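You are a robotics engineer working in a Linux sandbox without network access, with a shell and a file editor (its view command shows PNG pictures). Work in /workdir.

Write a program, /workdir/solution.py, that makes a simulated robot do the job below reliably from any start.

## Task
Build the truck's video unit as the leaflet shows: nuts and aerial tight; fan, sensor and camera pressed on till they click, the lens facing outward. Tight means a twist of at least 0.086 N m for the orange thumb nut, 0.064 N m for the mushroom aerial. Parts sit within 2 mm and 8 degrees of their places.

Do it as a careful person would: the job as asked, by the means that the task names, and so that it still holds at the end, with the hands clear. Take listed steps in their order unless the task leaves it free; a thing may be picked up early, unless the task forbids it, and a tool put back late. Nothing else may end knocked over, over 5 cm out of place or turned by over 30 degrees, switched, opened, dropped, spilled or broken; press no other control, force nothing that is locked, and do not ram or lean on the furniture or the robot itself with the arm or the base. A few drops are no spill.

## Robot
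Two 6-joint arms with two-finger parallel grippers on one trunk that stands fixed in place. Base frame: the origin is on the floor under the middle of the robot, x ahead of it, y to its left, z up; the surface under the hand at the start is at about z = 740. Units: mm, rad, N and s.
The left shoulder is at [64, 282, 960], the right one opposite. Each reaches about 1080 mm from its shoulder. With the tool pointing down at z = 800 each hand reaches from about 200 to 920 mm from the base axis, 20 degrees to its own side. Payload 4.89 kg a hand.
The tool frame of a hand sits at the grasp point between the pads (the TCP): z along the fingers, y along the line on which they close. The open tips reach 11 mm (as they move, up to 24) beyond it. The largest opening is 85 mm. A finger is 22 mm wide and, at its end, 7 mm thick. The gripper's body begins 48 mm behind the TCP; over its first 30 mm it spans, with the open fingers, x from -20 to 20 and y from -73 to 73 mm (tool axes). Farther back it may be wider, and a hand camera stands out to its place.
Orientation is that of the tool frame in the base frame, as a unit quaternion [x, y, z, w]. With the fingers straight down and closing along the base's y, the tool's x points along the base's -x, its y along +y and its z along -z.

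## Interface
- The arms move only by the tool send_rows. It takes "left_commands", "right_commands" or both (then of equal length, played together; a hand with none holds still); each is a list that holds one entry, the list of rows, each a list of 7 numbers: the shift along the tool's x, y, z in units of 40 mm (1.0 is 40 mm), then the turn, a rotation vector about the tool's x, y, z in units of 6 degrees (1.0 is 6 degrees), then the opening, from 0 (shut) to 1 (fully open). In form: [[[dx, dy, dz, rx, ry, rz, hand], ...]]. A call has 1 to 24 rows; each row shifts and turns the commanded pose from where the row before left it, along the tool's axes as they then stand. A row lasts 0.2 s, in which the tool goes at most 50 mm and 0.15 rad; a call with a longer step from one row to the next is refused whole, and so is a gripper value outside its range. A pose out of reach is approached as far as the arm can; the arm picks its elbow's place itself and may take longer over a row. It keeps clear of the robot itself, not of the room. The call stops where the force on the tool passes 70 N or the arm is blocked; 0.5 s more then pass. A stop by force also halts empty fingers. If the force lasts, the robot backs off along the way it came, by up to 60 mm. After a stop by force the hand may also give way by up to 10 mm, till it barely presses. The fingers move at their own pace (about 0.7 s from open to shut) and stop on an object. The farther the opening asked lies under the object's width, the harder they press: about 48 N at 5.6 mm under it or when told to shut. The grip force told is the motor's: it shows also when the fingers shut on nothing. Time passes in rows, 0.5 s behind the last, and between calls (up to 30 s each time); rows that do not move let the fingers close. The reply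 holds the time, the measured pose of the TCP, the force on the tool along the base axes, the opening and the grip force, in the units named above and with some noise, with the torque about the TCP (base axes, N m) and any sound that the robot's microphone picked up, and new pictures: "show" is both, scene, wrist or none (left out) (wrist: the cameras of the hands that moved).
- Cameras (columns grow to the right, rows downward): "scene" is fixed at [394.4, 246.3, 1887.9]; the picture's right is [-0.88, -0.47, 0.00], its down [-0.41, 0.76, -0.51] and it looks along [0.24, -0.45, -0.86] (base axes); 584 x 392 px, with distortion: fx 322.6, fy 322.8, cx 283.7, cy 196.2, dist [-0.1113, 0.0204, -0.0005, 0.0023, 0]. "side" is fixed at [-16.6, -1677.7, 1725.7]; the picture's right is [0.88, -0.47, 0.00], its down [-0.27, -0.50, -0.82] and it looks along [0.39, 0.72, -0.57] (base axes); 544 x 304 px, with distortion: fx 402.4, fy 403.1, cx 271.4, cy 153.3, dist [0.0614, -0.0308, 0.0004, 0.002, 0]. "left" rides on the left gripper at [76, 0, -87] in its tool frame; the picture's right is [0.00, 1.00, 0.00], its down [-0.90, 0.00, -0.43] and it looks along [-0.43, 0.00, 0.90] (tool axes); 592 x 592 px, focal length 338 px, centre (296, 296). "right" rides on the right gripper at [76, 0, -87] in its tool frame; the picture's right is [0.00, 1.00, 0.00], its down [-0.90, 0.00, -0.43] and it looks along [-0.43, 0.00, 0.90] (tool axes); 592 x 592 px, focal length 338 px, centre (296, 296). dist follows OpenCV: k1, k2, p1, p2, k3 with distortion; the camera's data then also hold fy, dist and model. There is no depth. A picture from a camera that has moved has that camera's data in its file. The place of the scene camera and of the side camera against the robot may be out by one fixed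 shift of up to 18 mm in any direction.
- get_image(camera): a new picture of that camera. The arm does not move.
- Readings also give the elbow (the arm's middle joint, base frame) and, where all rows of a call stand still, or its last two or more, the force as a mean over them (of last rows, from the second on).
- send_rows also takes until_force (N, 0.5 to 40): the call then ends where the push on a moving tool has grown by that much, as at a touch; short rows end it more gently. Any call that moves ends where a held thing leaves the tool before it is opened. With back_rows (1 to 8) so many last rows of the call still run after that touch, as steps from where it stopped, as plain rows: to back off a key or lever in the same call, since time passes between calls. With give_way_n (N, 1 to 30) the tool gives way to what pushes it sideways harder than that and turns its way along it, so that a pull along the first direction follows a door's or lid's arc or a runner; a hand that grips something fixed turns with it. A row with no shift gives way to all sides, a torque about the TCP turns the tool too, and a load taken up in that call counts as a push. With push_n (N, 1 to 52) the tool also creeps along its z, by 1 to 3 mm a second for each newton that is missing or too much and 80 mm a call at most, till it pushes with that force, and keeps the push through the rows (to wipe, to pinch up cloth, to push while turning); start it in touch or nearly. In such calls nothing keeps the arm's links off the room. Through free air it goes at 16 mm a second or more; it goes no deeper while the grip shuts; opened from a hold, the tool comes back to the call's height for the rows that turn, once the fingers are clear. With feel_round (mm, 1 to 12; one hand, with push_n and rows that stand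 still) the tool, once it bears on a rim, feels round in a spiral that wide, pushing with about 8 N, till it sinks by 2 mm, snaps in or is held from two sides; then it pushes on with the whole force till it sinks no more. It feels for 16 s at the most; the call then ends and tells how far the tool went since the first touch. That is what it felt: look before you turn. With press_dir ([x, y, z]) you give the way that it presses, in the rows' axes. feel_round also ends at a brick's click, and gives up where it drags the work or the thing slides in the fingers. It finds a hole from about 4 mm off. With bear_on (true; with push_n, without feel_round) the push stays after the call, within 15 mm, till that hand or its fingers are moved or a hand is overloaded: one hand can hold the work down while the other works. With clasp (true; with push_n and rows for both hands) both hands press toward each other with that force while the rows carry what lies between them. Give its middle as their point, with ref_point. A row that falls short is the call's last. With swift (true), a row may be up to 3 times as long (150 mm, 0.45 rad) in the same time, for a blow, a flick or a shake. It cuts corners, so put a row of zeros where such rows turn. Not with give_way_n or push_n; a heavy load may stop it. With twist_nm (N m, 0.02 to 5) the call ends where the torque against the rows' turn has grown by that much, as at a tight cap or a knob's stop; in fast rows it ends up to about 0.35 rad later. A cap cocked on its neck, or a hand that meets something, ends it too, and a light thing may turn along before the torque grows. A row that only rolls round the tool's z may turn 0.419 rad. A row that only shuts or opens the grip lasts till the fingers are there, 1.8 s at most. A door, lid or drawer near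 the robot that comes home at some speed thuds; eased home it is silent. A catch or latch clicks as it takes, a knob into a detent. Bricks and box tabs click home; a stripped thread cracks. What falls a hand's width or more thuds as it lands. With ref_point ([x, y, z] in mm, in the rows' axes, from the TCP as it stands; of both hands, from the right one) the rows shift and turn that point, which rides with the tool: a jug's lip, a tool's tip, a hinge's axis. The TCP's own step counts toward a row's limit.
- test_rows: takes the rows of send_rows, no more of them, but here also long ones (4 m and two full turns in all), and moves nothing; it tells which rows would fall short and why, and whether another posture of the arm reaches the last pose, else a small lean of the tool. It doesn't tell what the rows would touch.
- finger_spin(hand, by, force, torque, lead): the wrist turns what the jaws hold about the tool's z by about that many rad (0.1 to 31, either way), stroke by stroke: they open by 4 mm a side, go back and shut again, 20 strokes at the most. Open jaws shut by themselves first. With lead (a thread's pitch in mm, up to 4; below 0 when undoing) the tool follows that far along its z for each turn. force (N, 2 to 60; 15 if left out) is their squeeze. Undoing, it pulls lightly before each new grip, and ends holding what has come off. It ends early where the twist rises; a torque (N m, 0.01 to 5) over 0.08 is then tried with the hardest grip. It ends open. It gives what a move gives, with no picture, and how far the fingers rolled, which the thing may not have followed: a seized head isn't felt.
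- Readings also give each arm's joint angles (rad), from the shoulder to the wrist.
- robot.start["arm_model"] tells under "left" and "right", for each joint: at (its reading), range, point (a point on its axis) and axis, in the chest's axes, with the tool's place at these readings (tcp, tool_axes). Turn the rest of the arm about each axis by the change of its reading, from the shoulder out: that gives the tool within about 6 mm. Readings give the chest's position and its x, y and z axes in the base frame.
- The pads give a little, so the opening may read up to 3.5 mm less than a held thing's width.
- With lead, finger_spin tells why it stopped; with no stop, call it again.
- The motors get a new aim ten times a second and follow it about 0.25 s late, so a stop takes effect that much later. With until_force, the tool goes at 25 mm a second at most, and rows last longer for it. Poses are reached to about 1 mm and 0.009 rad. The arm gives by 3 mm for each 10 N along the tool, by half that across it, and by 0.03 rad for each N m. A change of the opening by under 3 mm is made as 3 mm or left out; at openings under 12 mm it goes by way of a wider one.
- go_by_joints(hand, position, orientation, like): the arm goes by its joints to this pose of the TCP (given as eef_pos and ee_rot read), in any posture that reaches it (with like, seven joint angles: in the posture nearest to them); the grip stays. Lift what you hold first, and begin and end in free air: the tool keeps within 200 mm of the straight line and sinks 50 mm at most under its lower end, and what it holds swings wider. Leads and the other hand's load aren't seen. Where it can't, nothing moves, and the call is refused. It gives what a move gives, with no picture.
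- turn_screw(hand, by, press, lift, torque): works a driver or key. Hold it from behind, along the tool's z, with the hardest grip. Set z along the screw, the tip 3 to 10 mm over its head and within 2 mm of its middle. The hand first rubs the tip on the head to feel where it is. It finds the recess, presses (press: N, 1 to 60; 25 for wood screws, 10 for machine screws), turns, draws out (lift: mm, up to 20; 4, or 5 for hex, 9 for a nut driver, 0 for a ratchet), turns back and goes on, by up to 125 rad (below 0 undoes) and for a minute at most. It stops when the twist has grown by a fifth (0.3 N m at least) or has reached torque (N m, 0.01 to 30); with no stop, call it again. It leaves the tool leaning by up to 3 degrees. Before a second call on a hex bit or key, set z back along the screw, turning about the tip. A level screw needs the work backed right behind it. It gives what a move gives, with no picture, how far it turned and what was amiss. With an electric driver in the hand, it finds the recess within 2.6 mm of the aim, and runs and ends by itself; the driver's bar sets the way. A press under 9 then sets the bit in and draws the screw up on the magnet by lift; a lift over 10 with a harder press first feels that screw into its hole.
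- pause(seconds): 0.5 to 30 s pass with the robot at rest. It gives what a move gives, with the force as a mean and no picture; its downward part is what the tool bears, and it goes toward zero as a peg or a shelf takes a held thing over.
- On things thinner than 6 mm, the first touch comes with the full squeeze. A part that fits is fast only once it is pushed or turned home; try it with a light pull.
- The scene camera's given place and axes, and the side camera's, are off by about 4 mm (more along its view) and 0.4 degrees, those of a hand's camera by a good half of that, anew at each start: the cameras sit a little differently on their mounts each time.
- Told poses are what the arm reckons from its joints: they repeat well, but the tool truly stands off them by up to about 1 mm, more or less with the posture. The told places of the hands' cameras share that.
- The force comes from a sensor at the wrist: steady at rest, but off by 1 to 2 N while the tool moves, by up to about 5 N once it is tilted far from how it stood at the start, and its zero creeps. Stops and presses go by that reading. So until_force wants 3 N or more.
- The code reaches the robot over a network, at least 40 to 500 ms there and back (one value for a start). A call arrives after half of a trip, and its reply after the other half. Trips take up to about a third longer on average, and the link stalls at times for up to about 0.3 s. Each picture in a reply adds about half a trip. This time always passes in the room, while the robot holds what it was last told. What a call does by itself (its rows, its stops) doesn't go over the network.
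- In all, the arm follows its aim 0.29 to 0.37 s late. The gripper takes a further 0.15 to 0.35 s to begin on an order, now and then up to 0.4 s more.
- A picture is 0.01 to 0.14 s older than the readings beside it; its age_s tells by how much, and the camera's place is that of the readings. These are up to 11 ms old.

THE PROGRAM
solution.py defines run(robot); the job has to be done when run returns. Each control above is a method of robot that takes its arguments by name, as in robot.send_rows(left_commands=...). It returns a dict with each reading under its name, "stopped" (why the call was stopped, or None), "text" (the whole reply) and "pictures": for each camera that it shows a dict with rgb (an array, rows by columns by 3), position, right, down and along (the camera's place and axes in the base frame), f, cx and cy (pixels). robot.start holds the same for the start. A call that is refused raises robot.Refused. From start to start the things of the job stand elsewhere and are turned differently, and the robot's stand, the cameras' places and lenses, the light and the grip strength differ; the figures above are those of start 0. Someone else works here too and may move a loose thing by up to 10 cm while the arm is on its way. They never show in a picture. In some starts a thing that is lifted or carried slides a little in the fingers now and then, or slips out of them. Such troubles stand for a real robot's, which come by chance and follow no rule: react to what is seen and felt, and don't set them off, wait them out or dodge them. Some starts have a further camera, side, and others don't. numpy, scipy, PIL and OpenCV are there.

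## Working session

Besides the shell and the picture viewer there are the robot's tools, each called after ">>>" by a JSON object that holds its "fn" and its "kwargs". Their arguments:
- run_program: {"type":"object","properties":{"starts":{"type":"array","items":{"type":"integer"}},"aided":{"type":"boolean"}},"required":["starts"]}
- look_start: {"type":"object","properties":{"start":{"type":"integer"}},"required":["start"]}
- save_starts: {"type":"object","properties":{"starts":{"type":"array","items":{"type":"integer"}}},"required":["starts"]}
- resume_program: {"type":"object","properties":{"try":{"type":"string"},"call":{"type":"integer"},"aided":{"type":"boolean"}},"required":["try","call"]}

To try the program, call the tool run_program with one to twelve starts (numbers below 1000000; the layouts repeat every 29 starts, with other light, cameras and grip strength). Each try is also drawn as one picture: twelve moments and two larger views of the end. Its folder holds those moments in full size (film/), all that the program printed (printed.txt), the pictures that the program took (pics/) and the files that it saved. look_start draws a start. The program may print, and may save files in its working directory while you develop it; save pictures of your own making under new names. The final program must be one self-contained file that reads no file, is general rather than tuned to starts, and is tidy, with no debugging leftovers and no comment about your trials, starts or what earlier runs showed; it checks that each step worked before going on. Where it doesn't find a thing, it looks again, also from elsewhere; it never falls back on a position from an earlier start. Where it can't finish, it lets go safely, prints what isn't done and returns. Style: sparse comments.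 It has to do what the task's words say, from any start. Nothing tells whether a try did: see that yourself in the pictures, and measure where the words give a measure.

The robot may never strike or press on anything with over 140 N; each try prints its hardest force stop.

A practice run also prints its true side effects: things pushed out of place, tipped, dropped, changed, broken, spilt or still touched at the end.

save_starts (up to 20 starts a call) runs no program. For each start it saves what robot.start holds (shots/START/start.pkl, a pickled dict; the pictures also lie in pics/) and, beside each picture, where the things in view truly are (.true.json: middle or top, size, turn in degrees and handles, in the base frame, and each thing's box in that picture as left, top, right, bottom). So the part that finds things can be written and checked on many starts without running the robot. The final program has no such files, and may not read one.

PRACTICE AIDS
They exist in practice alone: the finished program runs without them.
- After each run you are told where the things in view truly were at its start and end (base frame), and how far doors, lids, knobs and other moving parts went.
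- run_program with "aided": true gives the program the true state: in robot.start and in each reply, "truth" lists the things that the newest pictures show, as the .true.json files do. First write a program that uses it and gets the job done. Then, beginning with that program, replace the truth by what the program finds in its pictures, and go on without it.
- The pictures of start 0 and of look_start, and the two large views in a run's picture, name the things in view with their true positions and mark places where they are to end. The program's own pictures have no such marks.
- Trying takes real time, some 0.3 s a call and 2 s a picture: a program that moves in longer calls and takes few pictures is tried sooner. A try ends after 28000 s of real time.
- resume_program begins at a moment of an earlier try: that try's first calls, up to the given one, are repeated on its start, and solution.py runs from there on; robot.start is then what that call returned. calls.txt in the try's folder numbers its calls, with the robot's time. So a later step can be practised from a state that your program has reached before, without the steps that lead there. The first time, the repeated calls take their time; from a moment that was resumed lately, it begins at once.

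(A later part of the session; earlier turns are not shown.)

View /workdir/v/a.png

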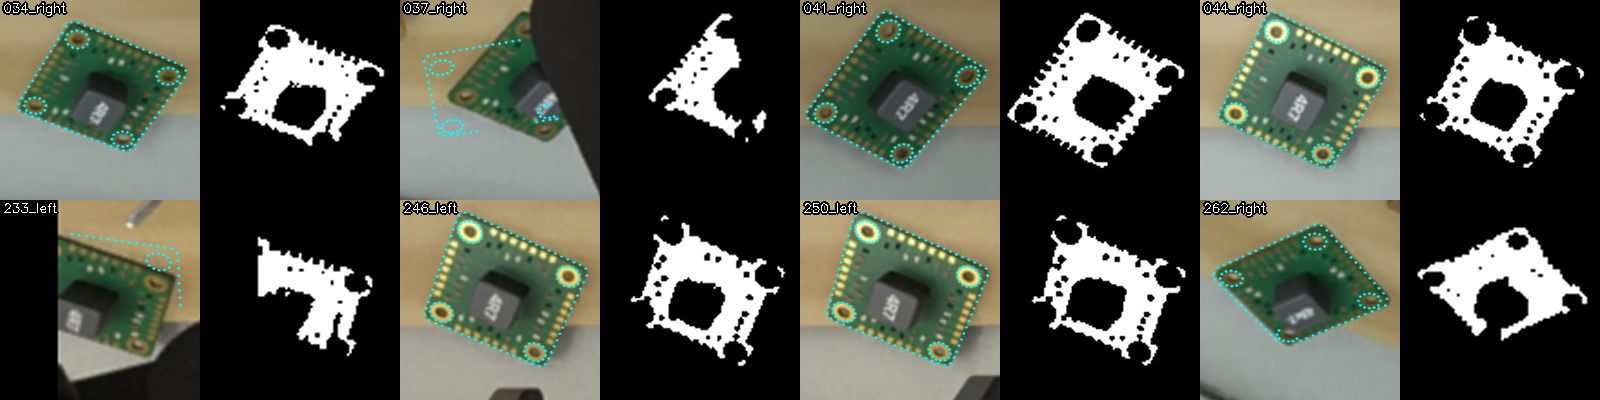

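```bash
cd /workdir && ls && md5sum solution.py bak/solution_v1.py && wc -l p1_vision.py p2_arm.py p3_job.py solution.py && cat fv.py a1.py
```

```text
a1.py
b1.py
bak
build.sh
c1.py
c2.py
c3.py
c4.py
c5.py
c6.py
c7.py
cal.pkl
cams.py
cm.py
cm2.py
collect.py
core.py
crop.py
cv1.py
dev.py
ds.py
dv.py
e1.py
ed.py
f1.py
fp.py
fv.py
g1.py
g2.py
h1.py
lg.sh
lib0.py
mont.py
n1.py
n2.py
o1.py
old
p1_vision.py
p2_arm.py
p3_job.py
pics
rp.py
runs
s1.py
shots
solution.py
start0
summ.py
t.py
t2.py
t3.py
t4.py
t5.py
t6.py
t7.py
t8.py
tk.py
tr.sh
v
vis0.py
x_hard.py
x_skip.py
x_torque.py
c2306dd61d85c35cc5052ae03b813d4f  solution.py
c2306dd61d85c35cc5052ae03b813d4f  bak/solution_v1.py
   646 p1_vision.py
   348 p2_arm.py
   655 p3_job.py
  1649 solution.py
  3298 total
# views from a clean (unlogged) run's pics
from rp import *
import json
def files(run,s): return sorted((f for f in glob.glob(D(run,s)+'pics/*.png') if '/000_' not in f),key=lambda f:int(f.split('/')[-1].split('_')[0]))
def fview(f,eye=None,w=85):
    j=json.load(open(f[:-3]+'json')); j['rgb']=cv2.imread(f)[...,::-1].copy()
    cam=Pose(nearest_rotation(np.c_[j['right'],j['down'],j['along']]),j['position'])
    rel=Pose(nearest_rotation(np.c_[[0,1,0],[-.9,0,-.43],[-.43,0,.9]]),LENS)
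    v=View(j,eye or Eye(),cam*rel.inv(),w); v.name=f.split('/')[-1][:-4]
    return v
from fv import *
F=files('022',211); c=np.array([761,-35,750.])
eyes={'right':Eye(),'left':Eye()}
mount=find_mount(fview(F[0],eyes['right']))
for side,fs in (('right',F[1:6]),('left',F[10:15])):
    V=[fview(f,eyes[side]) for f in fs]; learn_wood(eyes[side],mount,V); mount=calibrate(eyes[side],mount,V); print(side,mount.t,eyes[side].wood,eyes[side].offset)
job=object.__new__(Job); job.mount=mount; job.placed=[]
ims=[]
for lo,hi in ((6,10),(40,46),(48,54),(56,62),(64,70)):
    V=[fview(f,eyes[f.split('_')[-1][:-4]]) for f in F[lo:hi]]
    print([v.name for v in V])
    for v in V:
        for spot,area,yaw in patches(v,v.mask('green')&(v.hidden==0),751):
            if area>200 and apart(spot,c)<60:
                near=best_views(V,spot)
                p=fit_best('green board',guesses('green board',v,spot,yaw,743),near); cm=colour_match(p.kind,p.pose,near)
                print('  ',v.name,spot,int(area),int(yaw),'->',p.middle,p.axis,'s%.2f col %.2f low %.1f'%(p.score,cm,p.lowest()))
                if len(ims)<16: ims+=[label(draw(v,p),v.name),cropat(np.dstack([v.mask('green')*255]*3).astype(np.uint8),v.project(p.middle),40*338/v.depth(p.middle),200)]
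    print('  found',[(p.kind,p.middle.round().tolist(),round(p.score,2)) for p in find_parts(V,job.in_bounds,job.mounted(),list(CLUES)) if apart(p.middle,c)<60])
save(grid(ims,8))
```

```bash
cd /workdir && cat p3_job.py
```

```text
# ---------------------------------------------------------------- the job

# where a part goes on the mount, and the heights of its underside: when home, when it first bears, surely on its pins, and on top of them
Step = namedtuple('Step', 'kind x y seat bears inside entry')
STEPS = ([Step('grommet', x, y, 0, 0, h - 3, h) for x, y, h in PINS[:4]] + [Step('green board', 0, 0, 10, 10, 30, 40)]
         + [Step('standoff', x, y, 12, 12, h - 3, h) for x, y, h in PINS[:4]] + [Step('purple board', 0, 0, 26, 26, 30, 40)]
         + [Step('nut', x, y, 28, 31, 36, 40) for x, y, _ in PINS[:2]]
         + [Step('fan', 0, 0, 38.5, 40.3, 43, 46), Step('camera', -58, 0, 0, 1.3, 5, 8), Step('sensor', 58, -17, 0, 2, 5, 7.5),
            Step('aerial', *JACK, 4, 7, 11, 12)])
TIGHT = {'nut': .086, 'aerial': .064}
TIGHT_MARGIN = {'nut': 1.75, 'aerial': 1.5}
CLICKS = ('fan', 'camera', 'sensor')
TRIES = 9  # for each step
SLANT = 40  # the hand's lean when it takes a lying part that is to be stood up
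SLANT_TIP = {'grommet': -1, 'standoff': 0, 'nut': 8, 'aerial': 51}  # where along that part the finger tips go
SPIN_TIP = {'nut': 43, 'aerial': 58}  # the finger tips' height over the plate when they turn a part


class Job:
    def __init__(self, robot):
        self.robot = robot
        self.arms = {side: Arm(robot, side) for side in ('left', 'right')}
        self.arm = self.mount = self.board = self.clutter = self.held = self.grasp = self.lost_at = self.cramped_at = self.way_out = None
        self.steps, self.plate_z, self.loose, self.placed, self.failed, self.doubted = list(STEPS), {}, [], [], [], []
        self.done = self.searches = self.retries = 0
        self.chance = np.random.default_rng(0)

    # ---- moving about

    def park(self, arm):
        arm.move(Pose(arm.aim.R, np.r_[arm.aim.t[:2], max(arm.aim.t[2], 900)]))
        arm.move(Pose(DOWN, [430, 430 * arm.sign, 1050]))

    def use(self, side):
        arm = self.arms[side]
        if arm is not self.arm:
            self.park(self.arms['left' if side == 'right' else 'right'])
            self.arm = arm
            if side in self.plate_z:
                self.mount.t[2] = self.plate_z[side]
        return arm

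    def aloft(self, tool):
        """The pose, raised until hand and load pass over the whole unit."""
        points = np.vstack([hand_points(0, 85)] + (self.held.hulls() if self.held else []))
        ceiling = self.mount.t[2] + max([56] + [p.highest() + 9 for p in self.placed])
        return tool.shifted(EZ * max(ceiling - tool(points)[:, 2].min(), 0))

    def travel(self, target, opening=None):
        """Up, across, and to a halt at or above the target."""
        arm, start, end = self.arm, self.aloft(self.arm.aim), self.aloft(target)
        hand = np.vstack([hand_points(w, w) for w in np.linspace(arm.grip, opening or arm.grip, 3)])
        lift = max(self.clutter.lift(start(hand) * (1 - s) + end(hand) * s) for s in np.linspace(0, 1, 16))
        if start.t[2] + lift > arm.aim.t[2] + 3:
            arm.move(start.shifted(EZ * lift), pace=25)
        arm.move(end.shifted(EZ * lift), opening)

    def back_out(self):
        pose, self.way_out = self.way_out, None
        if pose:
            self.arm.move(pose, pace=20)

    def look_from(self, tool):
        self.travel(self.arm.within_reach(self.aloft(tool)), None if self.held else 85)
        return self.arm.look()

    def facing(self, tool, point, slope):
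        """The pose, aloft and shifted so that the camera sees the point at that slope to the fingers' direction."""
        tool = self.aloft(tool)
        sight = tool.R @ [-slope, 0, 1]
        return tool.shifted(point - tool(LENS) - sight * (point[2] - tool(LENS)[2]) / sight[2])

    def whim(self):
        """A little chance in the choices, so that a failed one isn't simply repeated."""
        return 2 * self.retries * self.chance.random()

    # ---- what is known of the place

    def mounted(self):
        return [self.mount(h) for h in FITTINGS + [h for p in self.placed for h in p.hulls()]]

    def things(self, without=None):
        fixed = [self.board(h) for h in FIXTURE] + [self.mount(slab(*PLATE[:2], 4, -5, 0))] + self.mounted()
        return fixed + [h for p in self.loose if p is not without for h in p.hulls()]

    def room(self, without=None):
        return Room(self.mount, self.things(without), self.clutter)

    def on_plate(self, spot, margin=0):
        return (abs(self.mount.inv()(spot)[:2]) < PLATE[:2] / 2 + margin).all()

    def on_board(self, spot):
        return (abs(self.board.inv()(spot)[:2]) < BOARD[:2] / 2).all()

    def in_bounds(self, spot):
        x, y, _ = spot - self.mount.t
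        return -320 < x < 250 and abs(y) < 400

    def credible(self, part, views):
        """Among the leaflet's prints and the other things round the board, only what two views agree on counts."""
        x, y, _ = part.middle - self.mount.t
        return (x < 170 and abs(y) < 290) or sum(colour_match(part.kind, part.pose, [v]) > .3 for v in views) > 1

    def kinds_left(self):
        return [kind for kind in CLUES if any(step.kind == kind for step in self.steps[len(self.placed):])]

    def note(self, parts, views):
        self.board, noted = fit_board(self.mount, views), []
        for part in [p for p in parts if self.credible(p, views)]:
            near = best_views(views, part.middle) or views
            level = self.mount.t[2] - PLATE[2] * (not self.on_plate(part.middle)) - BOARD[2] * (not self.on_board(part.middle))
            part = lay_flat(part, near, level)
            if 'board' in part.kind:
                square_up(part, near)
            noted.append(part)
        kept = [p for p in self.loose if p.kind in self.kinds_left()
                and not any(p.overlaps(q) or p.kind == q.kind and np.linalg.norm(p.middle - q.middle) < 20 for q in noted)]
        noted = [p for p in noted if not any(p.overlaps(q) and q.score > .8 * p.score for q in kept)]
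        self.loose = noted + kept
        board, *known = self.things()
        for view in views:
            self.clutter.carve(view, board, known)
        return noted

    # ---- looking

    def locate_mount(self):
        arm = self.use('right')
        for x, y in ((620, -20), (520, 60), (720, 60), (620, -200), (600, 200)):
            arm.move(arm.within_reach(Pose(DOWN, [x, y, 1060])), 85)
            self.mount = find_mount(arm.look())
            if self.mount:
                self.clutter = Clutter(self.mount.t)
                return
        raise Trouble('the mount was not found')

    def get_bearings(self, side):
        arm = self.use(side)
        views = []
        for R in (about(EZ, -75), about(EY, -22), np.eye(3), about(EX, -22 * arm.sign), about(EZ, 75)):
            R = R @ DOWN
            views.append(self.look_from(Pose(R, self.mount.t - R @ (LENS + 190 * unit(np.array([-.26, 0, .97]))))))
        learn_wood(arm.eye, self.mount, views)
        self.mount = calibrate(arm.eye, self.mount, views)
        self.plate_z[side] = self.mount.t[2]
        self.survey([(-60, 60 * arm.sign), (-60, 200 * arm.sign), (70, 200 * arm.sign), (70, 60 * arm.sign)], views[2:3])

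    def survey(self, places, views=(), yaw=0):
        """Looks down from these places round the mount and notes the loose parts."""
        views = list(views) + [self.look_from(Pose(about(EZ, yaw) @ DOWN, self.mount.t + [x, y, 140])) for x, y in places]
        self.note(find_parts(views, self.in_bounds, self.mounted(), self.kinds_left()), views)

    def close_views(self, spot):
        """Two views of a spot, from a side where the arm reaches and nothing stands in the way."""
        arm, options = self.arm, []
        over = np.r_[spot[:2], self.mount.t[2] + 95 + 25 * self.on_plate(spot, 20)]
        for rank, yaw in enumerate(np.array([0, 45, -45, 90, -90, 135]) * arm.sign):
            R = about(EZ, -yaw) @ DOWN
            poses = [Pose(R, over - R @ [x, y, 0]) for x, y in ((68, 0), (0, 30 * arm.sign))]
            back = max(past_leaflet(p(hand_points(85, 85)), self.mount) for p in poses)
            poses = [p.shifted(-EX * back) for p in poses]
            screened = self.clutter.lift(np.vstack([np.linspace(spot, p(LENS), 21)[3:] for p in poses]))
            options.append((rank + back / 12 + screened / 8 + 20 * any(arm.solve(p) is None for p in poses) + 2 * self.whim(), rank, poses))
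        return [self.look_from(p) for p in min(options)[2]]

    def inspect(self, spot, kind):
        """Looks closely at a spot; returns the parts of that kind that are seen."""
        views = self.close_views(spot)
        found = find_parts(views, lambda s: self.in_bounds(s) and apart(s, spot) < 130, self.mounted(), self.kinds_left())
        for part in [p for p in self.loose if apart(p.middle, spot) < 45]:
            self.loose.remove(part)
            again = fit_best(part.kind, [part.pose], views)
            if again.score > .28 and not any(again.overlaps(p) for p in found):
                found.append(again)
        if self.on_plate(spot, 0 if any(p.kind == kind for p in found) else 30):
            found = distinct(found + self.fallen_on_mount(views, kind, [p for p in found + self.loose if p.kind != kind]))
        return [p for p in self.note(found, views) if p.kind == kind]

    def fallen_on_mount(self, views, kind, others):
        alike = [p.within(self.mount) for p in self.placed if CLUES[p.kind][0] == CLUES[kind][0]]
        known = [self.mount(FITTINGS[-1])] + [h for p in alike + others for h in p.hulls()]
        found = find_parts(views, lambda s: self.on_plate(s, 30), known, [kind], self.mount.t[2] + np.array([0, 12, 26, 38]))
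        return [p for p in found if p.score > .25 and all(apart(p.middle, self.mount([x, y, 0])) > 4 for x, y in STUDS)]

    def missing(self, kind):
        return sum(p.kind == kind for p in self.loose + self.placed) < sum(step.kind == kind for step in STEPS)

    def search(self, kind):
        """Looks where a part was last lost, or else over all the work, from new places each time."""
        if self.lost_at is not None:
            spot, self.lost_at = self.lost_at, None
            x, y, _ = spot - self.mount.t
            self.survey([(min(x + dx, 130), y + dy) for dx, dy in ((-10, -45), (70, 45))])
            if self.on_plate(spot, 70) and self.missing(kind):
                self.inspect(self.mount.t, kind)
            return
        self.searches += 1
        shift, yaw = [(0, 0), (-45, 30), (25, -30), (-100, 0)][self.searches // 2 % 4]
        arm = self.use(self.arm.side if self.searches % 2 else 'left' if self.arm.side == 'right' else 'right')
        self.survey([(x + shift, y * arm.sign) for x, y in ((-70, 20), (-70, 170), (-70, 300), (60, 300), (60, 170), (60, 20))], yaw=yaw)
        if self.missing(kind):
            self.inspect(self.mount([40 * (-1) ** self.searches, 0, 0]), kind)

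    def locate(self, kind):
        """A loose part of that kind, just seen from close by."""
        def bother(part):
            far_side = (part.middle[1] > 0) != (self.arm.side == 'left')
            doubt = 10 * max(.35 - part.score, 0) + (not part.flat) + max(part.middle[0] - self.mount.t[0] - 150, 0) / 5
            return far_side + doubt + 3 * len(self.shunned(part)) + 2 * (angle(part.axis, EZ) > 20)

        for attempt in range(8):
            known = [p for p in self.loose if p.kind == kind]
            doubtful = attempt < 2 and all(len(self.shunned(p)) > 2 for p in known)
            if not known or doubtful or self.lost_at is not None:
                self.search(kind)
                continue
            part = min(known, key=bother)
            if seen := self.look_again(part):
                return seen
            self.lost_at = part.middle
            self.retries += 1
        raise Trouble(f'no {kind} was found')

    def look_again(self, part):
        """The part as it shows from close by, to the arm that is to take it, or None if it is gone."""
        if abs(part.middle[1]) > 60 and apart(part.middle, self.arm.pivots[0]) > 780:
            self.use('left' if part.middle[1] > 0 else 'right')
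        elif len(self.shunned(part)) == 2 and abs(part.middle[1]) < 150:
            self.use('left' if self.arm.side == 'right' else 'right')
        seen = [p for p in self.inspect(part.middle, part.kind) if apart(p.middle, part.middle) < 35]
        return min(seen, key=lambda p: apart(p.middle, part.middle), default=None)

    def shunned(self, part):
        return [grasp for spot, grasp in self.failed if np.linalg.norm(spot - part.middle) < 12]

    def check_hold(self, view):
        """Measures how the part sits in the hand, and takes it out of the view."""
        tool = view.tool
        held = self.held.within(tool)
        sink = 3 if 'board' in held.kind else .3
        turns = (0, -8, 8) if held.kind in DISCS else ()

        def trial(slid, turned, freedom, merit):
            start = held.pose.turned(about(tool.R[:, 1], turned), held.pose(self.grasp.grip.contact.mean(0))).shifted(tool.R[:, 0] * slid)
            part = fit(held.kind, start, [view], (3, .7, sink), (.01, freedom, 1), tool.R, (7, 5, 3, 2, 2))
            return part.score * merit, part

        _, best = max([trial(0, 0, .01, 1)] + [trial(slid, 0, .01, .85) for slid in (-3.5, 3.5)]
                      + [trial(0, turned, 5, .85) for turned in turns], key=lambda t: t[0])
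        if best.score > .12:
            self.held = best.within(tool.inv())
        view.hidden = view.hidden | view.cover(self.held.within(tool).hulls(), 6)

    def check_mount(self, view, added=()):
        """Measures where the mount stands now; tells whether the view showed it well."""
        seen = max((fit('plate', self.mount, [view], (4, 4, .05), (.01, .01, 3), spans=spans, riders=[*self.placed, *added])
                    for spans in ((5, 3, 2, 2), (12, 8, 5, 3, 2, 2), (24, 16, 10, 6, 3, 2))), key=lambda p: p.score)
        if seen.score > .13:
            self.mount = seen.pose
        return seen.score > .13

    def find_mount_again(self):
        arm = self.arm
        arm.move(self.aloft(arm.aim))
        arm.move(arm.within_reach(Pose(DOWN, self.mount.t + [20, 0, 230])))
        view = arm.look()
        seen = find_mount(view)
        if seen:
            turn = (heading(seen.R[:, 0]) - heading(self.mount.R[:, 0]) + 90) % 180 - 90
            self.mount = Pose(about(EZ, turn) @ self.mount.R, np.r_[seen.t[:2], self.mount.t[2]])
        if not self.check_mount(view):
            raise Trouble('the mount is not where it was')

    # ---- taking and setting down

    def take(self, part):
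        arm, room = self.arm, self.room()
        grasp = plan_grasp(arm, part, self.room(without=part), self.shunned(part))
        self.failed.append((part.middle, grasp))
        if grasp is None:
            self.cramped_at = part.middle
            raise Trouble(f'there is no way to take the {part.kind}')
        hand = grasp.pose(hand_points(grasp.grip.width, grasp.grip.width + SPARE))
< truncated lines 286-352 >
...0]), yaw, part.pose, tools))
                for _, _, pose, tools in sorted(places):
                    if all(arm.solve(t) is not None and arm.solve(self.aloft(t)) is not None for t in tools):
                        return pose
        raise Trouble('there is no free place on the board')

    def set_down(self, place):
        """Lowers the held part till it touches the board, opens, and returns the part as it then rests."""
        arm = self.arm
        self.check_hold(self.look_from(place * self.held.pose.inv()))
        arm.move((place * self.held.pose.inv()).shifted(EZ * 12), pace=25)
        if not arm.lower(20, until=3):
            raise Trouble('the board was not felt')
        part = self.held.within(arm.pose)
        part.pose.t[2] = place.t[2]
        part.score = 1
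        self.let_go()
        self.loose.append(part)
        return part

    def put_aside(self):
        """Sets the held part down on the board, turned as near to the way that it is wanted as may be."""
        held, kind = self.held, self.held.kind
        askew, tilt = angle(held.axis, -EZ), angle(self.arm.pose.R @ held.axis, EZ)
        if kind not in ROUND or kind in SPACERS and askew < 35 and tilt < 50:
            lean, holds = 90 * (askew > 100), [held.pose]
        else:
            lean, holds = resting_tilt(kind), [held.pose, Pose(about(EZ, 180), np.zeros(3)) * held.pose]
        try:
            place = self.free_place(self.level_attitude(lean), holds)
        except Trouble:
            place = self.free_place(DOWN @ held.pose.R, [held.pose])
        self.set_down(place)

    def shift(self, part):
        if part := self.look_again(part):
            self.take(part)
            self.put_aside()

    def could_roll_off(self, part):
        body, way = part.hulls()[0].mean(0), 12 * unit(np.cross(part.axis, EZ))
        on_board = [self.on_board(body + s * way) for s in (-1, 0, 1)]
        return part.kind in ROUND and abs(part.axis[2]) < .2 and on_board[1] and not all(on_board)

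    def tidy(self):
        """Moves the parts that a nudge would roll off the board, and one that has been in the hand's way."""
        spot, self.cramped_at = self.cramped_at, None
        if spot is not None:
            others = [(min(apart(h.mean(0), spot) for h in p.hulls()), i) for i, p in enumerate(self.loose) if apart(p.middle, spot) > 4]
            if others and min(others)[0] < 65:
                self.shift(self.loose[min(others)[1]])
        for part in [p for p in self.loose if self.could_roll_off(p) and not self.shunned(p)]:
            self.shift(part)

    def slant(self):
        """Lays the part down and takes it again with the hand leaning toward its top, so that it can be stood up."""
        arm, held, grip = self.arm, self.held, self.grasp.grip
        axis, up = about(EY, SLANT) @ EX, about(EY, SLANT) @ -EZ
        rise = 11 * np.sin(np.radians(SLANT)) + 1.2 - grip.width / 2
        hold = Pose(swing(held.axis, axis) @ held.pose.R, EZ * tip_z(grip.width) - axis * SLANT_TIP[held.kind] - up * rise)
        part = self.set_down(self.free_place(self.level_attitude(resting_tilt(held.kind)), [held.pose, hold]))
        part.pose = part.pose.turned(swing(part.axis, unit(part.axis * [1, 1, 0]) + EZ * .06 * (held.kind == 'aerial')), part.middle)
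        part.pose.t[2] += self.mount.t[2] - PLATE[2] - part.lowest()
        tool = part.pose * hold.inv()
        arm.rise(3)
        arm.settle(tool.shifted(EZ * 3), EZ * 24, within=.7)
        self.close_on(part, self.grasp._replace(pose=tool), -3 * EZ)

    def fetch(self, kind):
        """Ends with a part of that kind in the hand, held so that it can go onto its pin."""
        for _ in range(4):
            part = self.locate(kind)
            self.take(part)
            held, grip, tilt = self.held, self.grasp.grip, angle(part.axis, EZ)
            if kind in SPACERS and (held.axis[0] < 0 if abs(tilt - 90) < 40 else tilt > 90):
                held.pose = held.pose * Pose(DOWN, EZ * HEIGHT[kind])
            tips = held.pose.inv()(hand_points(grip.width, grip.width)[:28])[:, 2].min()
            if kind in ROUND and grip.floor and abs(tilt - 90) < 40:
                if held.axis[0] > 0 and (part.flat or kind != 'nut'):
                    return self.slant()
            elif kind != 'nut' and grip.floor and angle(held.axis, -EZ) < 20 and -1.5 < tips - grip.floor < 3:
                return None
            self.put_aside()
        raise Trouble(f'the {kind} could not be taken the right way up')

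    # ---- fitting

    def sighting(self, seat):
        """From where the camera sees the unit with the hand turned as it will be at that seat."""
        tool = self.mount * seat * self.held.pose.inv()
        return self.facing(tool, self.mount([0, 0, 10]), .22 + .0036 * angle(tool.R[:, 2], -EZ))

    def seat_for(self, step):
        """The held part's pose on the mount (in the mount's frame), and how far short of it the fingers must stop."""
        arm, room, width = self.arm, self.room(), self.grasp.grip.width
        hand, options = hand_points(width, width + SPARE), []
        for yaw in [0] if step.kind == 'camera' else [0, 180] if 'board' in step.kind else range(0, 360, 10):
            seat = Pose(about(EZ, yaw), [step.x, step.y, step.bears])
            tool = self.mount * seat * self.held.pose.inv()
            short = max(.8 - room.gap(tool(hand)), 0)
            points = tool(hand) + EZ * short
            cost = (.6 * short - .3 * min(room.gap(points, 4), 0) + room.risk(points) + 3 * max(-tool.R[0, 2], 0) + self.whim()
                    + .006 * angle(tool.R[:, 0], arm.pose.R[:, 0]) + .01 * np.linalg.norm(self.sighting(seat).t - arm.pose.t)
                    + 30 * ('board' in step.kind and yaw > 0))
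            if short < (step.entry - step.bears - 7 if step.kind in SPACERS else 1.5):
                options.append((cost, yaw, seat, short, tool))
        for _, _, seat, short, tool in sorted(options):
            if all(arm.solve(pose) is not None for pose in (tool, self.aloft(tool), self.sighting(seat))):
                return seat, short
        self.cramped_at = self.mount([step.x, step.y, 0])
        self.put_aside()
        raise Trouble(f'the {step.kind} does not reach its place as it is held')

    def height(self):
        """The height of the held part's underside over the plate."""
        return self.arm.pose(self.held.pose.t)[2] - self.mount.t[2]

    def caught(self, unloaded):
        """Tries the held part with a light pull: one that has caught on its pin lifts the loose mount, and is set back."""
        arm = self.arm
        arm.move(arm.pose.shifted(EZ * 3.5), pace=2)
        heavy = arm.upward_force() < unloaded - .7
        if heavy:
            arm.lower(5, until=5, pace=2)
        return heavy

    def thread_on(self, step):
        """Brings the held part down its pin till it bears; returns its pose on the mount."""
        arm = self.arm
        for _ in range(3):
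            seat, short = self.seat_for(step)
            view = self.look_from(self.sighting(seat))
            self.check_hold(view)
            if not self.check_mount(view):
                self.find_mount_again()
            if 'board' in step.kind:
                self.check_spacers(view)
            hover = (self.mount * seat * self.held.pose.inv()).shifted(EZ * (step.entry - step.bears + 8))
            self.travel(hover)
            arm.settle(hover, self.held.pose.t)
            goal, unloaded = step.bears + short, arm.upward_force()
            if not arm.lower(12, until=8, pace=2) and arm.force[2] < unloaded + 3:
                arm.lower(self.height() - goal + (1.5 if short < .5 else 0), until=8, pace=4 if step.kind in SPACERS else 3)
            if self.height() > goal + 2.5:
                arm.push(12, rows=5 + int(self.height() - goal) // 4)
            early = self.height() - step.entry
            if self.height() > step.inside and early < 3:
                arm.push(8, rows=2, feel_round=4)
            if self.height() < step.inside or self.caught(unloaded):
                return seat
            if early > 1.2:  # it hangs lower in the fingers than was thought: shift it along the line of sight
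                sight = self.held.middle - LENS
                self.held.pose = self.held.pose.shifted(sight * min(early, 8) / -(arm.pose.R @ sight)[2])
            self.retries += 1
        self.put_aside()
        raise Trouble(f'the {step.kind} did not go onto its pin')

    def confirm(self, step, seat):
        """Looks whether the part that was let go sits on its pin."""
        arm, place = self.arm, self.mount(seat.t)
        yaws = sorted(range(-90, 91, 45), key=lambda a: angle(about(EZ, a) @ -EX, arm.pose.R[:, 0]))
        for yaw in yaws[:3]:
            view = self.look_from(self.facing(Pose(about(EZ, yaw) @ DOWN, place + EZ * 70), place, .4))
            if not self.check_mount(view, [Part(step.kind, seat)]):
                self.find_mount_again()
            lifts = range(0, int(step.entry - step.bears) - 4, 4) if step.kind in SPACERS else [0]
            if any(self.sits(step.kind, self.mount * seat.shifted(EZ * up), view) for up in lifts):
                self.placed.append(Part(step.kind, seat))
                return
        self.lost_at = place
        raise Trouble(f'the {step.kind} does not sit on its pin')

    def sits(self, kind, pose, view):
        seen = fit(kind, pose, [view], (1, 1, 2), (3, 3, 3), spans=(4, 3, 2))
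        top, least = (ring(19, 2), .3) if 'board' in kind else (ring(.37 * GRIPS[kind][0].width, HEIGHT[kind] - 1), .55)
        shown = view.share('white' if kind == 'camera' else CLUES[kind][0], seen.pose(top), GLARE) > least
        return shown and seen.score > {'standoff': 0, 'nut': .1}.get(kind, .18) and np.linalg.norm(seen.pose.t - pose.t) < 3.5

    def check_spacers(self, view):
        """Looks at the four spacers that a board is about to cover; the step of one that doesn't show is taken up again."""
        for i in range(self.done - 4, self.done):
            step = self.steps[i]
            if step not in self.doubted and not self.sits(step.kind, self.mount * self.placed[i].pose, view):
                self.doubted.append(step)
                self.done -= 1
                self.steps.insert(self.done, self.steps.pop(i))
                self.placed.append(self.placed.pop(i))
                raise Trouble(f'a {step.kind} no longer shows on its stud')

    def come_down_on(self, step, tips, opening, roll=0):
        """Takes the empty hand to above a mounted part, with its wrist near that roll; returns the pose with the tips at that height."""
        arm = self.arm
        poses = [Pose(about(EZ, yaw) @ DOWN, self.mount([step.x, step.y, tips + tip_z(opening)])) for yaw in range(0, 360, 15)]
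        rolls = [(abs(arm.spin * q[5] - roll), i) for i, p in enumerate(poses) if (q := arm.solve(p)) is not None]
        if not rolls:
            raise Trouble(f'the {step.kind} is out of reach')
        self.travel(poses[min(rolls)[1]], opening)
        return poses[min(rolls)[1]]

    def tighten(self, step):
        arm, width = self.arm, GRIPS[step.kind][0].width
        tool = self.come_down_on(step, SPIN_TIP[step.kind], width + SPARE, roll=-2)
        drop = step.bears + HEIGHT[step.kind] + 4 - SPIN_TIP[step.kind]
        arm.settle(tool.shifted(EZ * drop), EZ * 24)
        if arm.lower(drop, until=5):
            raise Trouble(f'the fingers met something over the {step.kind}')
        arm.jaws(0)
        if abs(arm.opening - width) > 3:
            raise Trouble(f'the fingers did not get the {step.kind}')
        arm.push(5, rows=12, roll=.3, twist_nm=TIGHT[step.kind])
        arm.jaws(width + SPARE)
        stops = 0
        for _ in range(7):
            arm.settle(Pose(arm.pose.R, tool.t), EZ * 24)
            reply = arm.twirl(3 if stops else 18, TIGHT_MARGIN[step.kind] * TIGHT[step.kind])
            if 'nothing' in reply['text']:
                break
            stops = stops + 1 if 'rose to the torque' in reply['text'] else 0
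            if stops == 2:
                return
        raise Trouble(f'the {step.kind} did not come tight')

    def clicked(self):
        return any(arm.snaps for arm in self.arms.values())

    def press(self, step):
        """Presses on the part with the shut fingers till it clicks."""
        arm = self.arm
        arm.settle(self.come_down_on(step, step.bears + HEIGHT[step.kind] + 5, 0, arm.spin * arm.joints[5]), EZ * 24)
        arm.lower(9, until=5)
        for force in (30, 52, 52):
            arm.push(force, rows=8)
            if self.clicked():
                return
        raise Trouble(f'the {step.kind} did not click')

    def install(self):
        step = self.steps[self.done]
        if self.held and not (self.held.kind == step.kind and self.grasp.grip.floor):
            self.put_aside()
        if len(self.placed) > self.done:
            seat = self.placed.pop().pose
        else:
            if not self.held:
                self.tidy()
                self.fetch(step.kind)
            seat = self.thread_on(step)
            if step.kind in CLICKS:
                self.arm.push(15)
            self.let_go()
        self.confirm(step, seat)
        if step.kind in TIGHT:
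            self.tighten(step)
        elif step.kind in CLICKS and not self.clicked():
            self.press(step)
        self.placed[-1].pose.t[2] = step.seat
        self.done += 1

    def recover(self):
        arm = self.arm
        self.retries += 1
        if not arm.holds:
            self.held, self.lost_at = None, arm.pose(EZ * 24) if self.lost_at is None else self.lost_at
            if arm.grip == 0:
                arm.jaws(arm.opening + SPARE)
        self.back_out()
        arm.move(self.aloft(arm.aim), pace=20)

    def persist(self, action, *details):
        for attempt in range(TRIES):
            try:
                if attempt and self.mount:
                    self.recover()
                return action(*details)
            except (Trouble, self.robot.Refused, ValueError, cv2.error) as trouble:  # the last two: a picture that can't be used
                print(f'{trouble}{"; trying again" if attempt < TRIES - 1 else ""}')
        raise Trouble('no try is left')

    def build(self):
        while self.done < len(self.steps):
            self.retries = 0
            for arm in self.arms.values():
                arm.snaps = 0
            self.persist(self.install)

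    def withdraw(self):
        if self.held:
            self.put_aside()
        self.park(self.arm)


def run(robot):
    job = Job(robot)
    try:
        job.persist(job.locate_mount)
        for side in ('right', 'left'):
            job.persist(job.get_bearings, side)
        job.build()
    except Trouble:
        print('Not done:', ', '.join(step.kind for step in job.steps[job.done:]))
    try:
        job.persist(job.withdraw)
    except Trouble:
        print('The hands are not clear.')
```

```bash
cd /workdir && cat rp.py && D=$(ls -d runs/022*211*) && echo $D && cat $D/printed.txt && ls $D/pics/*.png | sed 's/.*\///' | sort -n | head -90 | tr '\n' ' '
```

```text
import pickle,zlib,glob,cv2,numpy as np,os,re
import core
from core import *
np.set_printoptions(precision=2,suppress=True,linewidth=200)
def D(run,s): return '/workdir/runs/%s_start%d/'%(run,s)
def pics(run,s):
    P=pickle.load(open(D(run,s)+'pics.pkl','rb'))
    F=sorted((f for f in glob.glob(D(run,s)+'pics/*.png') if '/000_' not in f),key=lambda f:int(f.split('/')[-1].split('_')[0]))
    for m,f in zip(P,F): m['file']=f
    return P
def mkview(run,s,m,eye=None):
    f=m['file']
    pic=dict(m['pic'],rgb=cv2.imread(f)[...,::-1].copy())
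    if eye is None: eye=Eye(); eye.offset,eye.wood=m['eye']
    v=View(pic,eye,Pose(*m['tool']),m['w']); v.meta=m
    return v
def restore(run,s,call):
    seen={}
    def dec(x):
        if isinstance(x,dict) and '__t' in x: return getattr(core,x['__t'])(*dec(x['v']))
        if isinstance(x,dict) and '__c' in x:
            if x['id'] not in seen:
                seen[x['id']]=o=object.__new__(getattr(core,x['__c'])); o.__dict__=dec(x['d'])
            return seen[x['id']]
        if isinstance(x,dict): return {k:dec(v) for k,v in x.items()}
        if isinstance(x,list): return [dec(v) for v in x]
        return x
    cks=sorted(int(f.split('ck_')[1][:-2]) for f in glob.glob(D(run,s)+'ck_*.z'))
    c=max([c for c in cks if c<=call] or cks[:1])
    job=object.__new__(Job); job.__dict__=dec(pickle.loads(zlib.decompress(open(D(run,s)+'ck_%d.z'%c,'rb').read())))
    return job
def grid(ims,cols):
    ims=list(ims)
    while len(ims)%cols: ims.append(ims[0]*0)
    return np.vstack([np.hstack(ims[i:i+cols]) for i in range(0,len(ims),cols)])
def cropat(im,u,h,n):
    A=np.array([[n/(2*h),0,n/2-.5-u[0]*n/(2*h)],[0,n/(2*h),n/2-.5-u[1]*n/(2*h)]])
    return cv2.warpAffine(im,A,(n,n),flags=cv2.INTER_CUBIC)
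def draw(view,part,h=None,n=200,centre=None,gain=1):
    c=part.middle if centre is None else centre
    u=view.project(c); h=(h or 12+HEIGHT[part.kind]*.45+(22 if 'board' in part.kind else 8 if part.kind in('fan','sensor') else 0))*338/view.depth(c)
    im=cropat(np.uint8(np.clip(view.rgb*float(gain),0,255)),u,h,n).copy(); k=n/(2*h)
    for p,X,nn in outline(SHAPES[part.kind],part.pose,view):
        for q in (view.project(X)-u)*k+n/2-.5: cv2.circle(im,tuple(np.int32(q*8)),6,(0,255,255),-1,cv2.LINE_AA,3)
    return im
def label(im,t,y=12): cv2.putText(im,t,(3,y),0,.42,(0,0,0),3); cv2.putText(im,t,(3,y),0,.42,(255,255,255),1); return im
def save(im,f='v/a.png'): cv2.imwrite('/workdir/'+f,im[...,::-1])
NAME={'red grommet':'grommet','brass standoff':'standoff','orange thumb nut':'nut','mushroom aerial':'aerial','green power board':'green board','purple transmitter board':'purple board','round fan':'fan','yellow position sensor':'sensor','white camera':'camera'}
runs/022_start211
the fingers did not get the grommet; trying again
no green board was found; trying again
no green board was found; trying again
no green board was found; trying again
000_left.png 000_right.png 000_scene.png 000_side.png 006_right.png 011_right.png 016_right.png 020_right.png 025_right.png 030_right.png 034_right.png 037_right.png 041_right.png 044_right.png 051_left.png 055_left.png 058_left.png 062_left.png 065_left.png 069_left.png 072_left.png 076_left.png 079_left.png 083_left.png 086_left.png 097_left.png 101_left.png 105_left.png 108_left.png 118_left.png 134_left.png 138_left.png 142_left.png 152_left.png 170_left.png 173_left.png 176_left.png 185_left.png 196_left.png 200_left.png 203_left.png 214_left.png 227_left.png 230_left.png 233_left.png 237_left.png 240_left.png 243_left.png 246_left.png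 250_left.png 253_left.png 258_right.png 262_right.png 265_right.png 268_right.png 271_right.png 274_right.png 278_right.png 281_right.png 284_right.png 287_right.png 290_right.png 293_right.png 297_right.png 300_right.png 303_right.png 306_right.png 312_left.png 315_left.png 318_left.png 321_left.png 325_left.png 328_left.png 331_left.png 334_left.png 337_left.png 341_left.png 344_left.png 347_left.png 350_left.png 353_left.png 357_left.png 360_left.png 365_right.png 368_right.png 371_right.png 374_right.png 378_right.png 381_right.png 384_right.png 
```

```bash
cd /workdir && sed -n 284,355p p3_job.py; grep -n "def overlaps" -A8 p1_vision.py; grep -n "def find_parts" -B45 -A40 p1_vision.py
```

```text
            raise Trouble(f'there is no way to take the {part.kind}')
        hand = grasp.pose(hand_points(grasp.grip.width, grasp.grip.width + SPARE))
        drop = 5 + max(-room.gap(hand, 4), part.highest() - hand[:, 2].min())
        ready, high = (grasp.pose.shifted(way_up(grasp.pose) * up) for up in (drop, max(drop, OVER_CLUTTER)))
        self.travel(high if grasp.risk > .5 else ready, grasp.grip.width + SPARE)
        if grasp.risk > .5:
            self.way_out = high
            if arm.move(ready, pace=5, until=5):
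                raise Trouble(f'the hand met something near the {part.kind}')
        arm.settle(ready, EZ * 24, within=.7)
        self.close_on(part, grasp, grasp.pose.t - ready.t)
        self.failed.pop()
        self.back_out()

    def close_on(self, part, grasp, way):
        arm = self.arm
        if arm.move(arm.aim.shifted(way), pace=3, until=4):
            if arm.pose.t[2] > grasp.pose.t[2] + 2.5:
                raise Trouble(f'the fingers met something over the {part.kind}')
            arm.rise(.8)
        arm.jaws(0)
        least = grasp.grip.width if grasp.grip.floor else min(g.width for g in GRIPS[part.kind]) - 1
        if not least - 3.5 < arm.opening < grasp.grip.width + 1.5:
            raise Trouble(f'the fingers did not get the {part.kind}')
        # the pads square up a part that they meet crosswise
        across = min(((g.width, a) for g in [grasp.grip] + GRIPS[part.kind] for a in g.axes),
                     key=lambda fit: abs(fit[0] - arm.opening) + angle(fit[1], grasp.axis) / 15)[1]
        pose = arm.pose.inv() * part.pose
        middle, closing = pose(grasp.grip.contact.mean(0)), pose.R @ across
        self.held = Part(part.kind, pose.turned(swing(closing, EY * np.sign(closing[1])), middle).shifted(-EY * middle[1]))
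        self.grasp, arm.holds, self.lost_at = grasp, min(arm.opening, least), None
        self.loose.remove(part)

    def let_go(self):
        self.arm.jaws(self.grasp.grip.width + SPARE)
        self.held = None

    def level_attitude(self, lean):
        """The held part's rotation with its axis as nearly that far from upright as the hand can bring it."""
        axis = self.held.axis
        askew = angle(axis, -EZ)
        across = EY if abs(axis[1]) < .2 else unit(np.cross(axis, EZ))
        lean = np.clip(lean, askew - 52, askew + 55)
        up = min((about(across, a) @ axis for a in (lean, -lean)), key=lambda u: u[2] - .1 * u[0])
        return swing(DOWN @ up, EZ) @ DOWN @ self.held.pose.R

    def free_place(self, attitude, holds):
        """A pose on the open board for the held part in that attitude, with room for the hand in each of the holds."""
        arm, room, kind, grip = self.arm, self.room(), self.held.kind, self.grasp.grip
        level = room.table + BOARD[2]
        spots = self.mount(box(np.arange(-210, 211, 15), np.arange(-75, 76, 15), [-PLATE[2]]))
        wish = (self.mount.t + [0, 130 * arm.sign, 0] + arm.pose.t) / 2
        spots = spots[np.argsort(np.linalg.norm(spots - wish, axis=1) + [30 * self.whim() for _ in spots])]
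        hand = hand_points(grip.width, grip.width + SPARE)
        for radius in (grip.width / 2 + 28, grip.width / 2 + 14):
            disc = np.vstack([ring(r, 0, n=int(r)) for r in np.arange(4, radius, 5)])
            for spot in spots[(abs(room.over(spots[:, None] + disc, 4)) < .5).all(1)]:
                places = []
                for yaw in range(0, 360, 30):
                    part = Part(kind, Pose(about(EZ, yaw) @ attitude, spot))
                    lowest = min(part.lowest(), (part.pose * holds[0].inv())(hand)[:, 2].min())
                    part.pose.t += np.r_[(spot - part.pose(grip.contact.mean(0)))[:2], level - lowest]
                    tools = [part.pose * h.inv() for h in holds]
                    body = np.vstack(part.hulls())
                    points = np.vstack([t(hand) for t in tools] + [body])
                    over = room.over(points, 9)
                    open_board = points[:, 2] - over < level + .5
                    if (open_board | (over > 8)).all() and abs(room.over(body, 1) - body[:, 2] + level).max() < .5 and room.risk(points) < .5:
                        places.append((angle(tools[0].R[:, 0], arm.pose.R[:, 0]), yaw, part.pose, tools))
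                for _, _, pose, tools in sorted(places):
                    if all(arm.solve(t) is not None and arm.solve(self.aloft(t)) is not None for t in tools):
                        return pose
183:    def overlaps(self, other):
184-        if self.kind == other.kind:
185-            return np.linalg.norm(self.middle - other.middle) < .8 * np.ptp(SHAPES[self.kind][0].points[:, 0])
186-        return any(np.linalg.norm(self.middle - h.mean(0)) < 6 for h in other.hulls())
187-
188-    def within(self, frame):
189-        return Part(self.kind, frame * self.pose, self.score)
190-
191-
477-
478-def fit_best(kind, poses, views):
479-    """The best of the fits that start from these poses; its score joins edges and colours."""
480-    if len(poses) > 20:
481-        match = np.array([colour_match(kind, p, views) for p in poses])
482-        poses = [poses[i] for i in np.argsort(-match)[:3 if kind == 'aerial' else 160] if match[i] > .3] or poses[:1]
483-    rounds = [(160, (12, 8)), (24, (9, 6, 4))] if kind == 'camera' else [(24, (7, 5, 3))]
484-    tries = [Part(kind, p) for p in poses]
485-    for count, spans in rounds + [(3, (4, 3, 2, 2))]:
486-        tries = sorted((rated(fit(kind, p.pose, views, (8, 8, 6), spans=spans), views) for p in tries[:count]), key=lambda p: -p.score)
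487-    return tries[0]
488-
489-
490-def resting_tilt(kind):
491-    """The angle between the vertical and the axis of a round part that lies on its side."""
492-    return 86.5 if kind == 'aerial' else 90
493-
494-
495-def lay_flat(part, views, level):
496-    """The part refitted as resting squarely at that level, where the pictures allow that."""
497-    tilt = angle(part.axis, EZ)
498-    rest = 0 if tilt < 45 or part.kind not in ROUND else resting_tilt(part.kind)
499-    if part.kind in SPACERS and tilt > 135:
500-        rest = 180
501-    if abs(tilt - rest) > (15 if part.kind in SPACERS else 10 if part.kind == 'nut' else 6):
502-        return part
503-    flat = Part(part.kind, part.pose.turned(about(unit(np.cross(EZ, part.axis)), rest - tilt), part.middle))
504-    sight = part.middle - np.mean([v.pose.t for v in views], 0)
505-    if abs(level - flat.lowest()) > 4:
506-        return part
507-    flat = fit(part.kind, flat.pose.shifted(sight * (level - flat.lowest()) / sight[2]), views, (3, 3, .01), (.01, .01, 10), spans=(4, 3, 2, 2))
508-    flat.flat = True
509-    return flat if rated(flat, views).score > .75 * part.score else part
510-
511-
512-def best_views(views, spot, count=3):
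513-    around = spot + ring(9, 0, n=6)
514-    usable = [v for v in views if v.sees(v.project(around)).sum() >= 4]
515-    return sorted(usable, key=lambda v: np.linalg.norm(v.pose.t - spot) + 40 * (~v.sees(v.project(around))).sum())[:count]
516-
517-
518-def distinct(parts):
519-    return [p for p in parts if not any(q.score > p.score and p.overlaps(q) for q in parts)]
520-
521-
522:def find_parts(views, wanted, known, kinds, levels=(TABLE_Z + 3,)):
523-    """All loose parts that the views show at spots for which wanted(spot) holds; known hulls are passed over."""
524-    taken = [v.cover(known, 2) | v.hidden for v in views]
525-    parts = []
526-    for kind in kinds:
527-        colour, smallest, largest = CLUES[kind]
528-        z, tried = np.mean(levels) + (18 if kind == 'camera' else 8), []
529-        while True:
530-            spots = [(v, spot, yaw) for v, used in zip(views, taken)
531-                     for spot, area, yaw in patches(v, v.mask(colour) & (used == 0), z, 6 * (kind == 'fan'))
532-                     if smallest < area < largest and wanted(spot) and all(np.linalg.norm(spot - t) > 4 for t in tried)]
533-            if not spots:
534-                break
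535-            view, spot, yaw = min(spots, key=lambda s: np.linalg.norm(s[1] - s[0].pose.t))
536-            tried.append(spot)
537-            near = best_views(views, spot)
538-            if not near:
539-                continue
540-            part = max((fit_best(kind, guesses(kind, view, spot, yaw, level), near) for level in levels), key=lambda p: p.score)
541-            if part.score > .18 and min(levels) - 8 < part.lowest() < max(levels) + 13:
542-                parts.append(part)
543-                for v, used in zip(views, taken):
544-                    used |= v.cover(part.hulls(), 2)
545-    return distinct(parts)
546-
547-
548-def square_up(part, views):
549-    """Turns a board's frame by quarters till its white chips lie as in the leaflet."""
550-    chips = np.array([(x, y, 2) for x, y in WHITE_CHIPS[part.kind]])
551-
552-    def whiteness(pose):
553-        pixels = [view.project(pose(chips)) for view in views]
554-        return np.concatenate([np.log(v.sample(p[None])[0].min(1).clip(8))[v.sees(p)] for v, p in zip(views, pixels)] + [[3]]).mean()
555-
556-    part.pose = max((part.pose * Pose(about(EZ, a), np.zeros(3)) for a in range(0, 360, 90)), key=whiteness)
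557-
558-
559-# ---------------------------------------------------------------- the mount; its x points to the rear, its origin is on the plate
560-
561-JACK = (62, 17)
562-PINS = [(*STUDS[0], 40), (*STUDS[1], 40), (*STUDS[2], 33.3), (*STUDS[3], 33.3), (-58, -6, 8), (-58, 6, 8), (58, -17, 7.5)]
```

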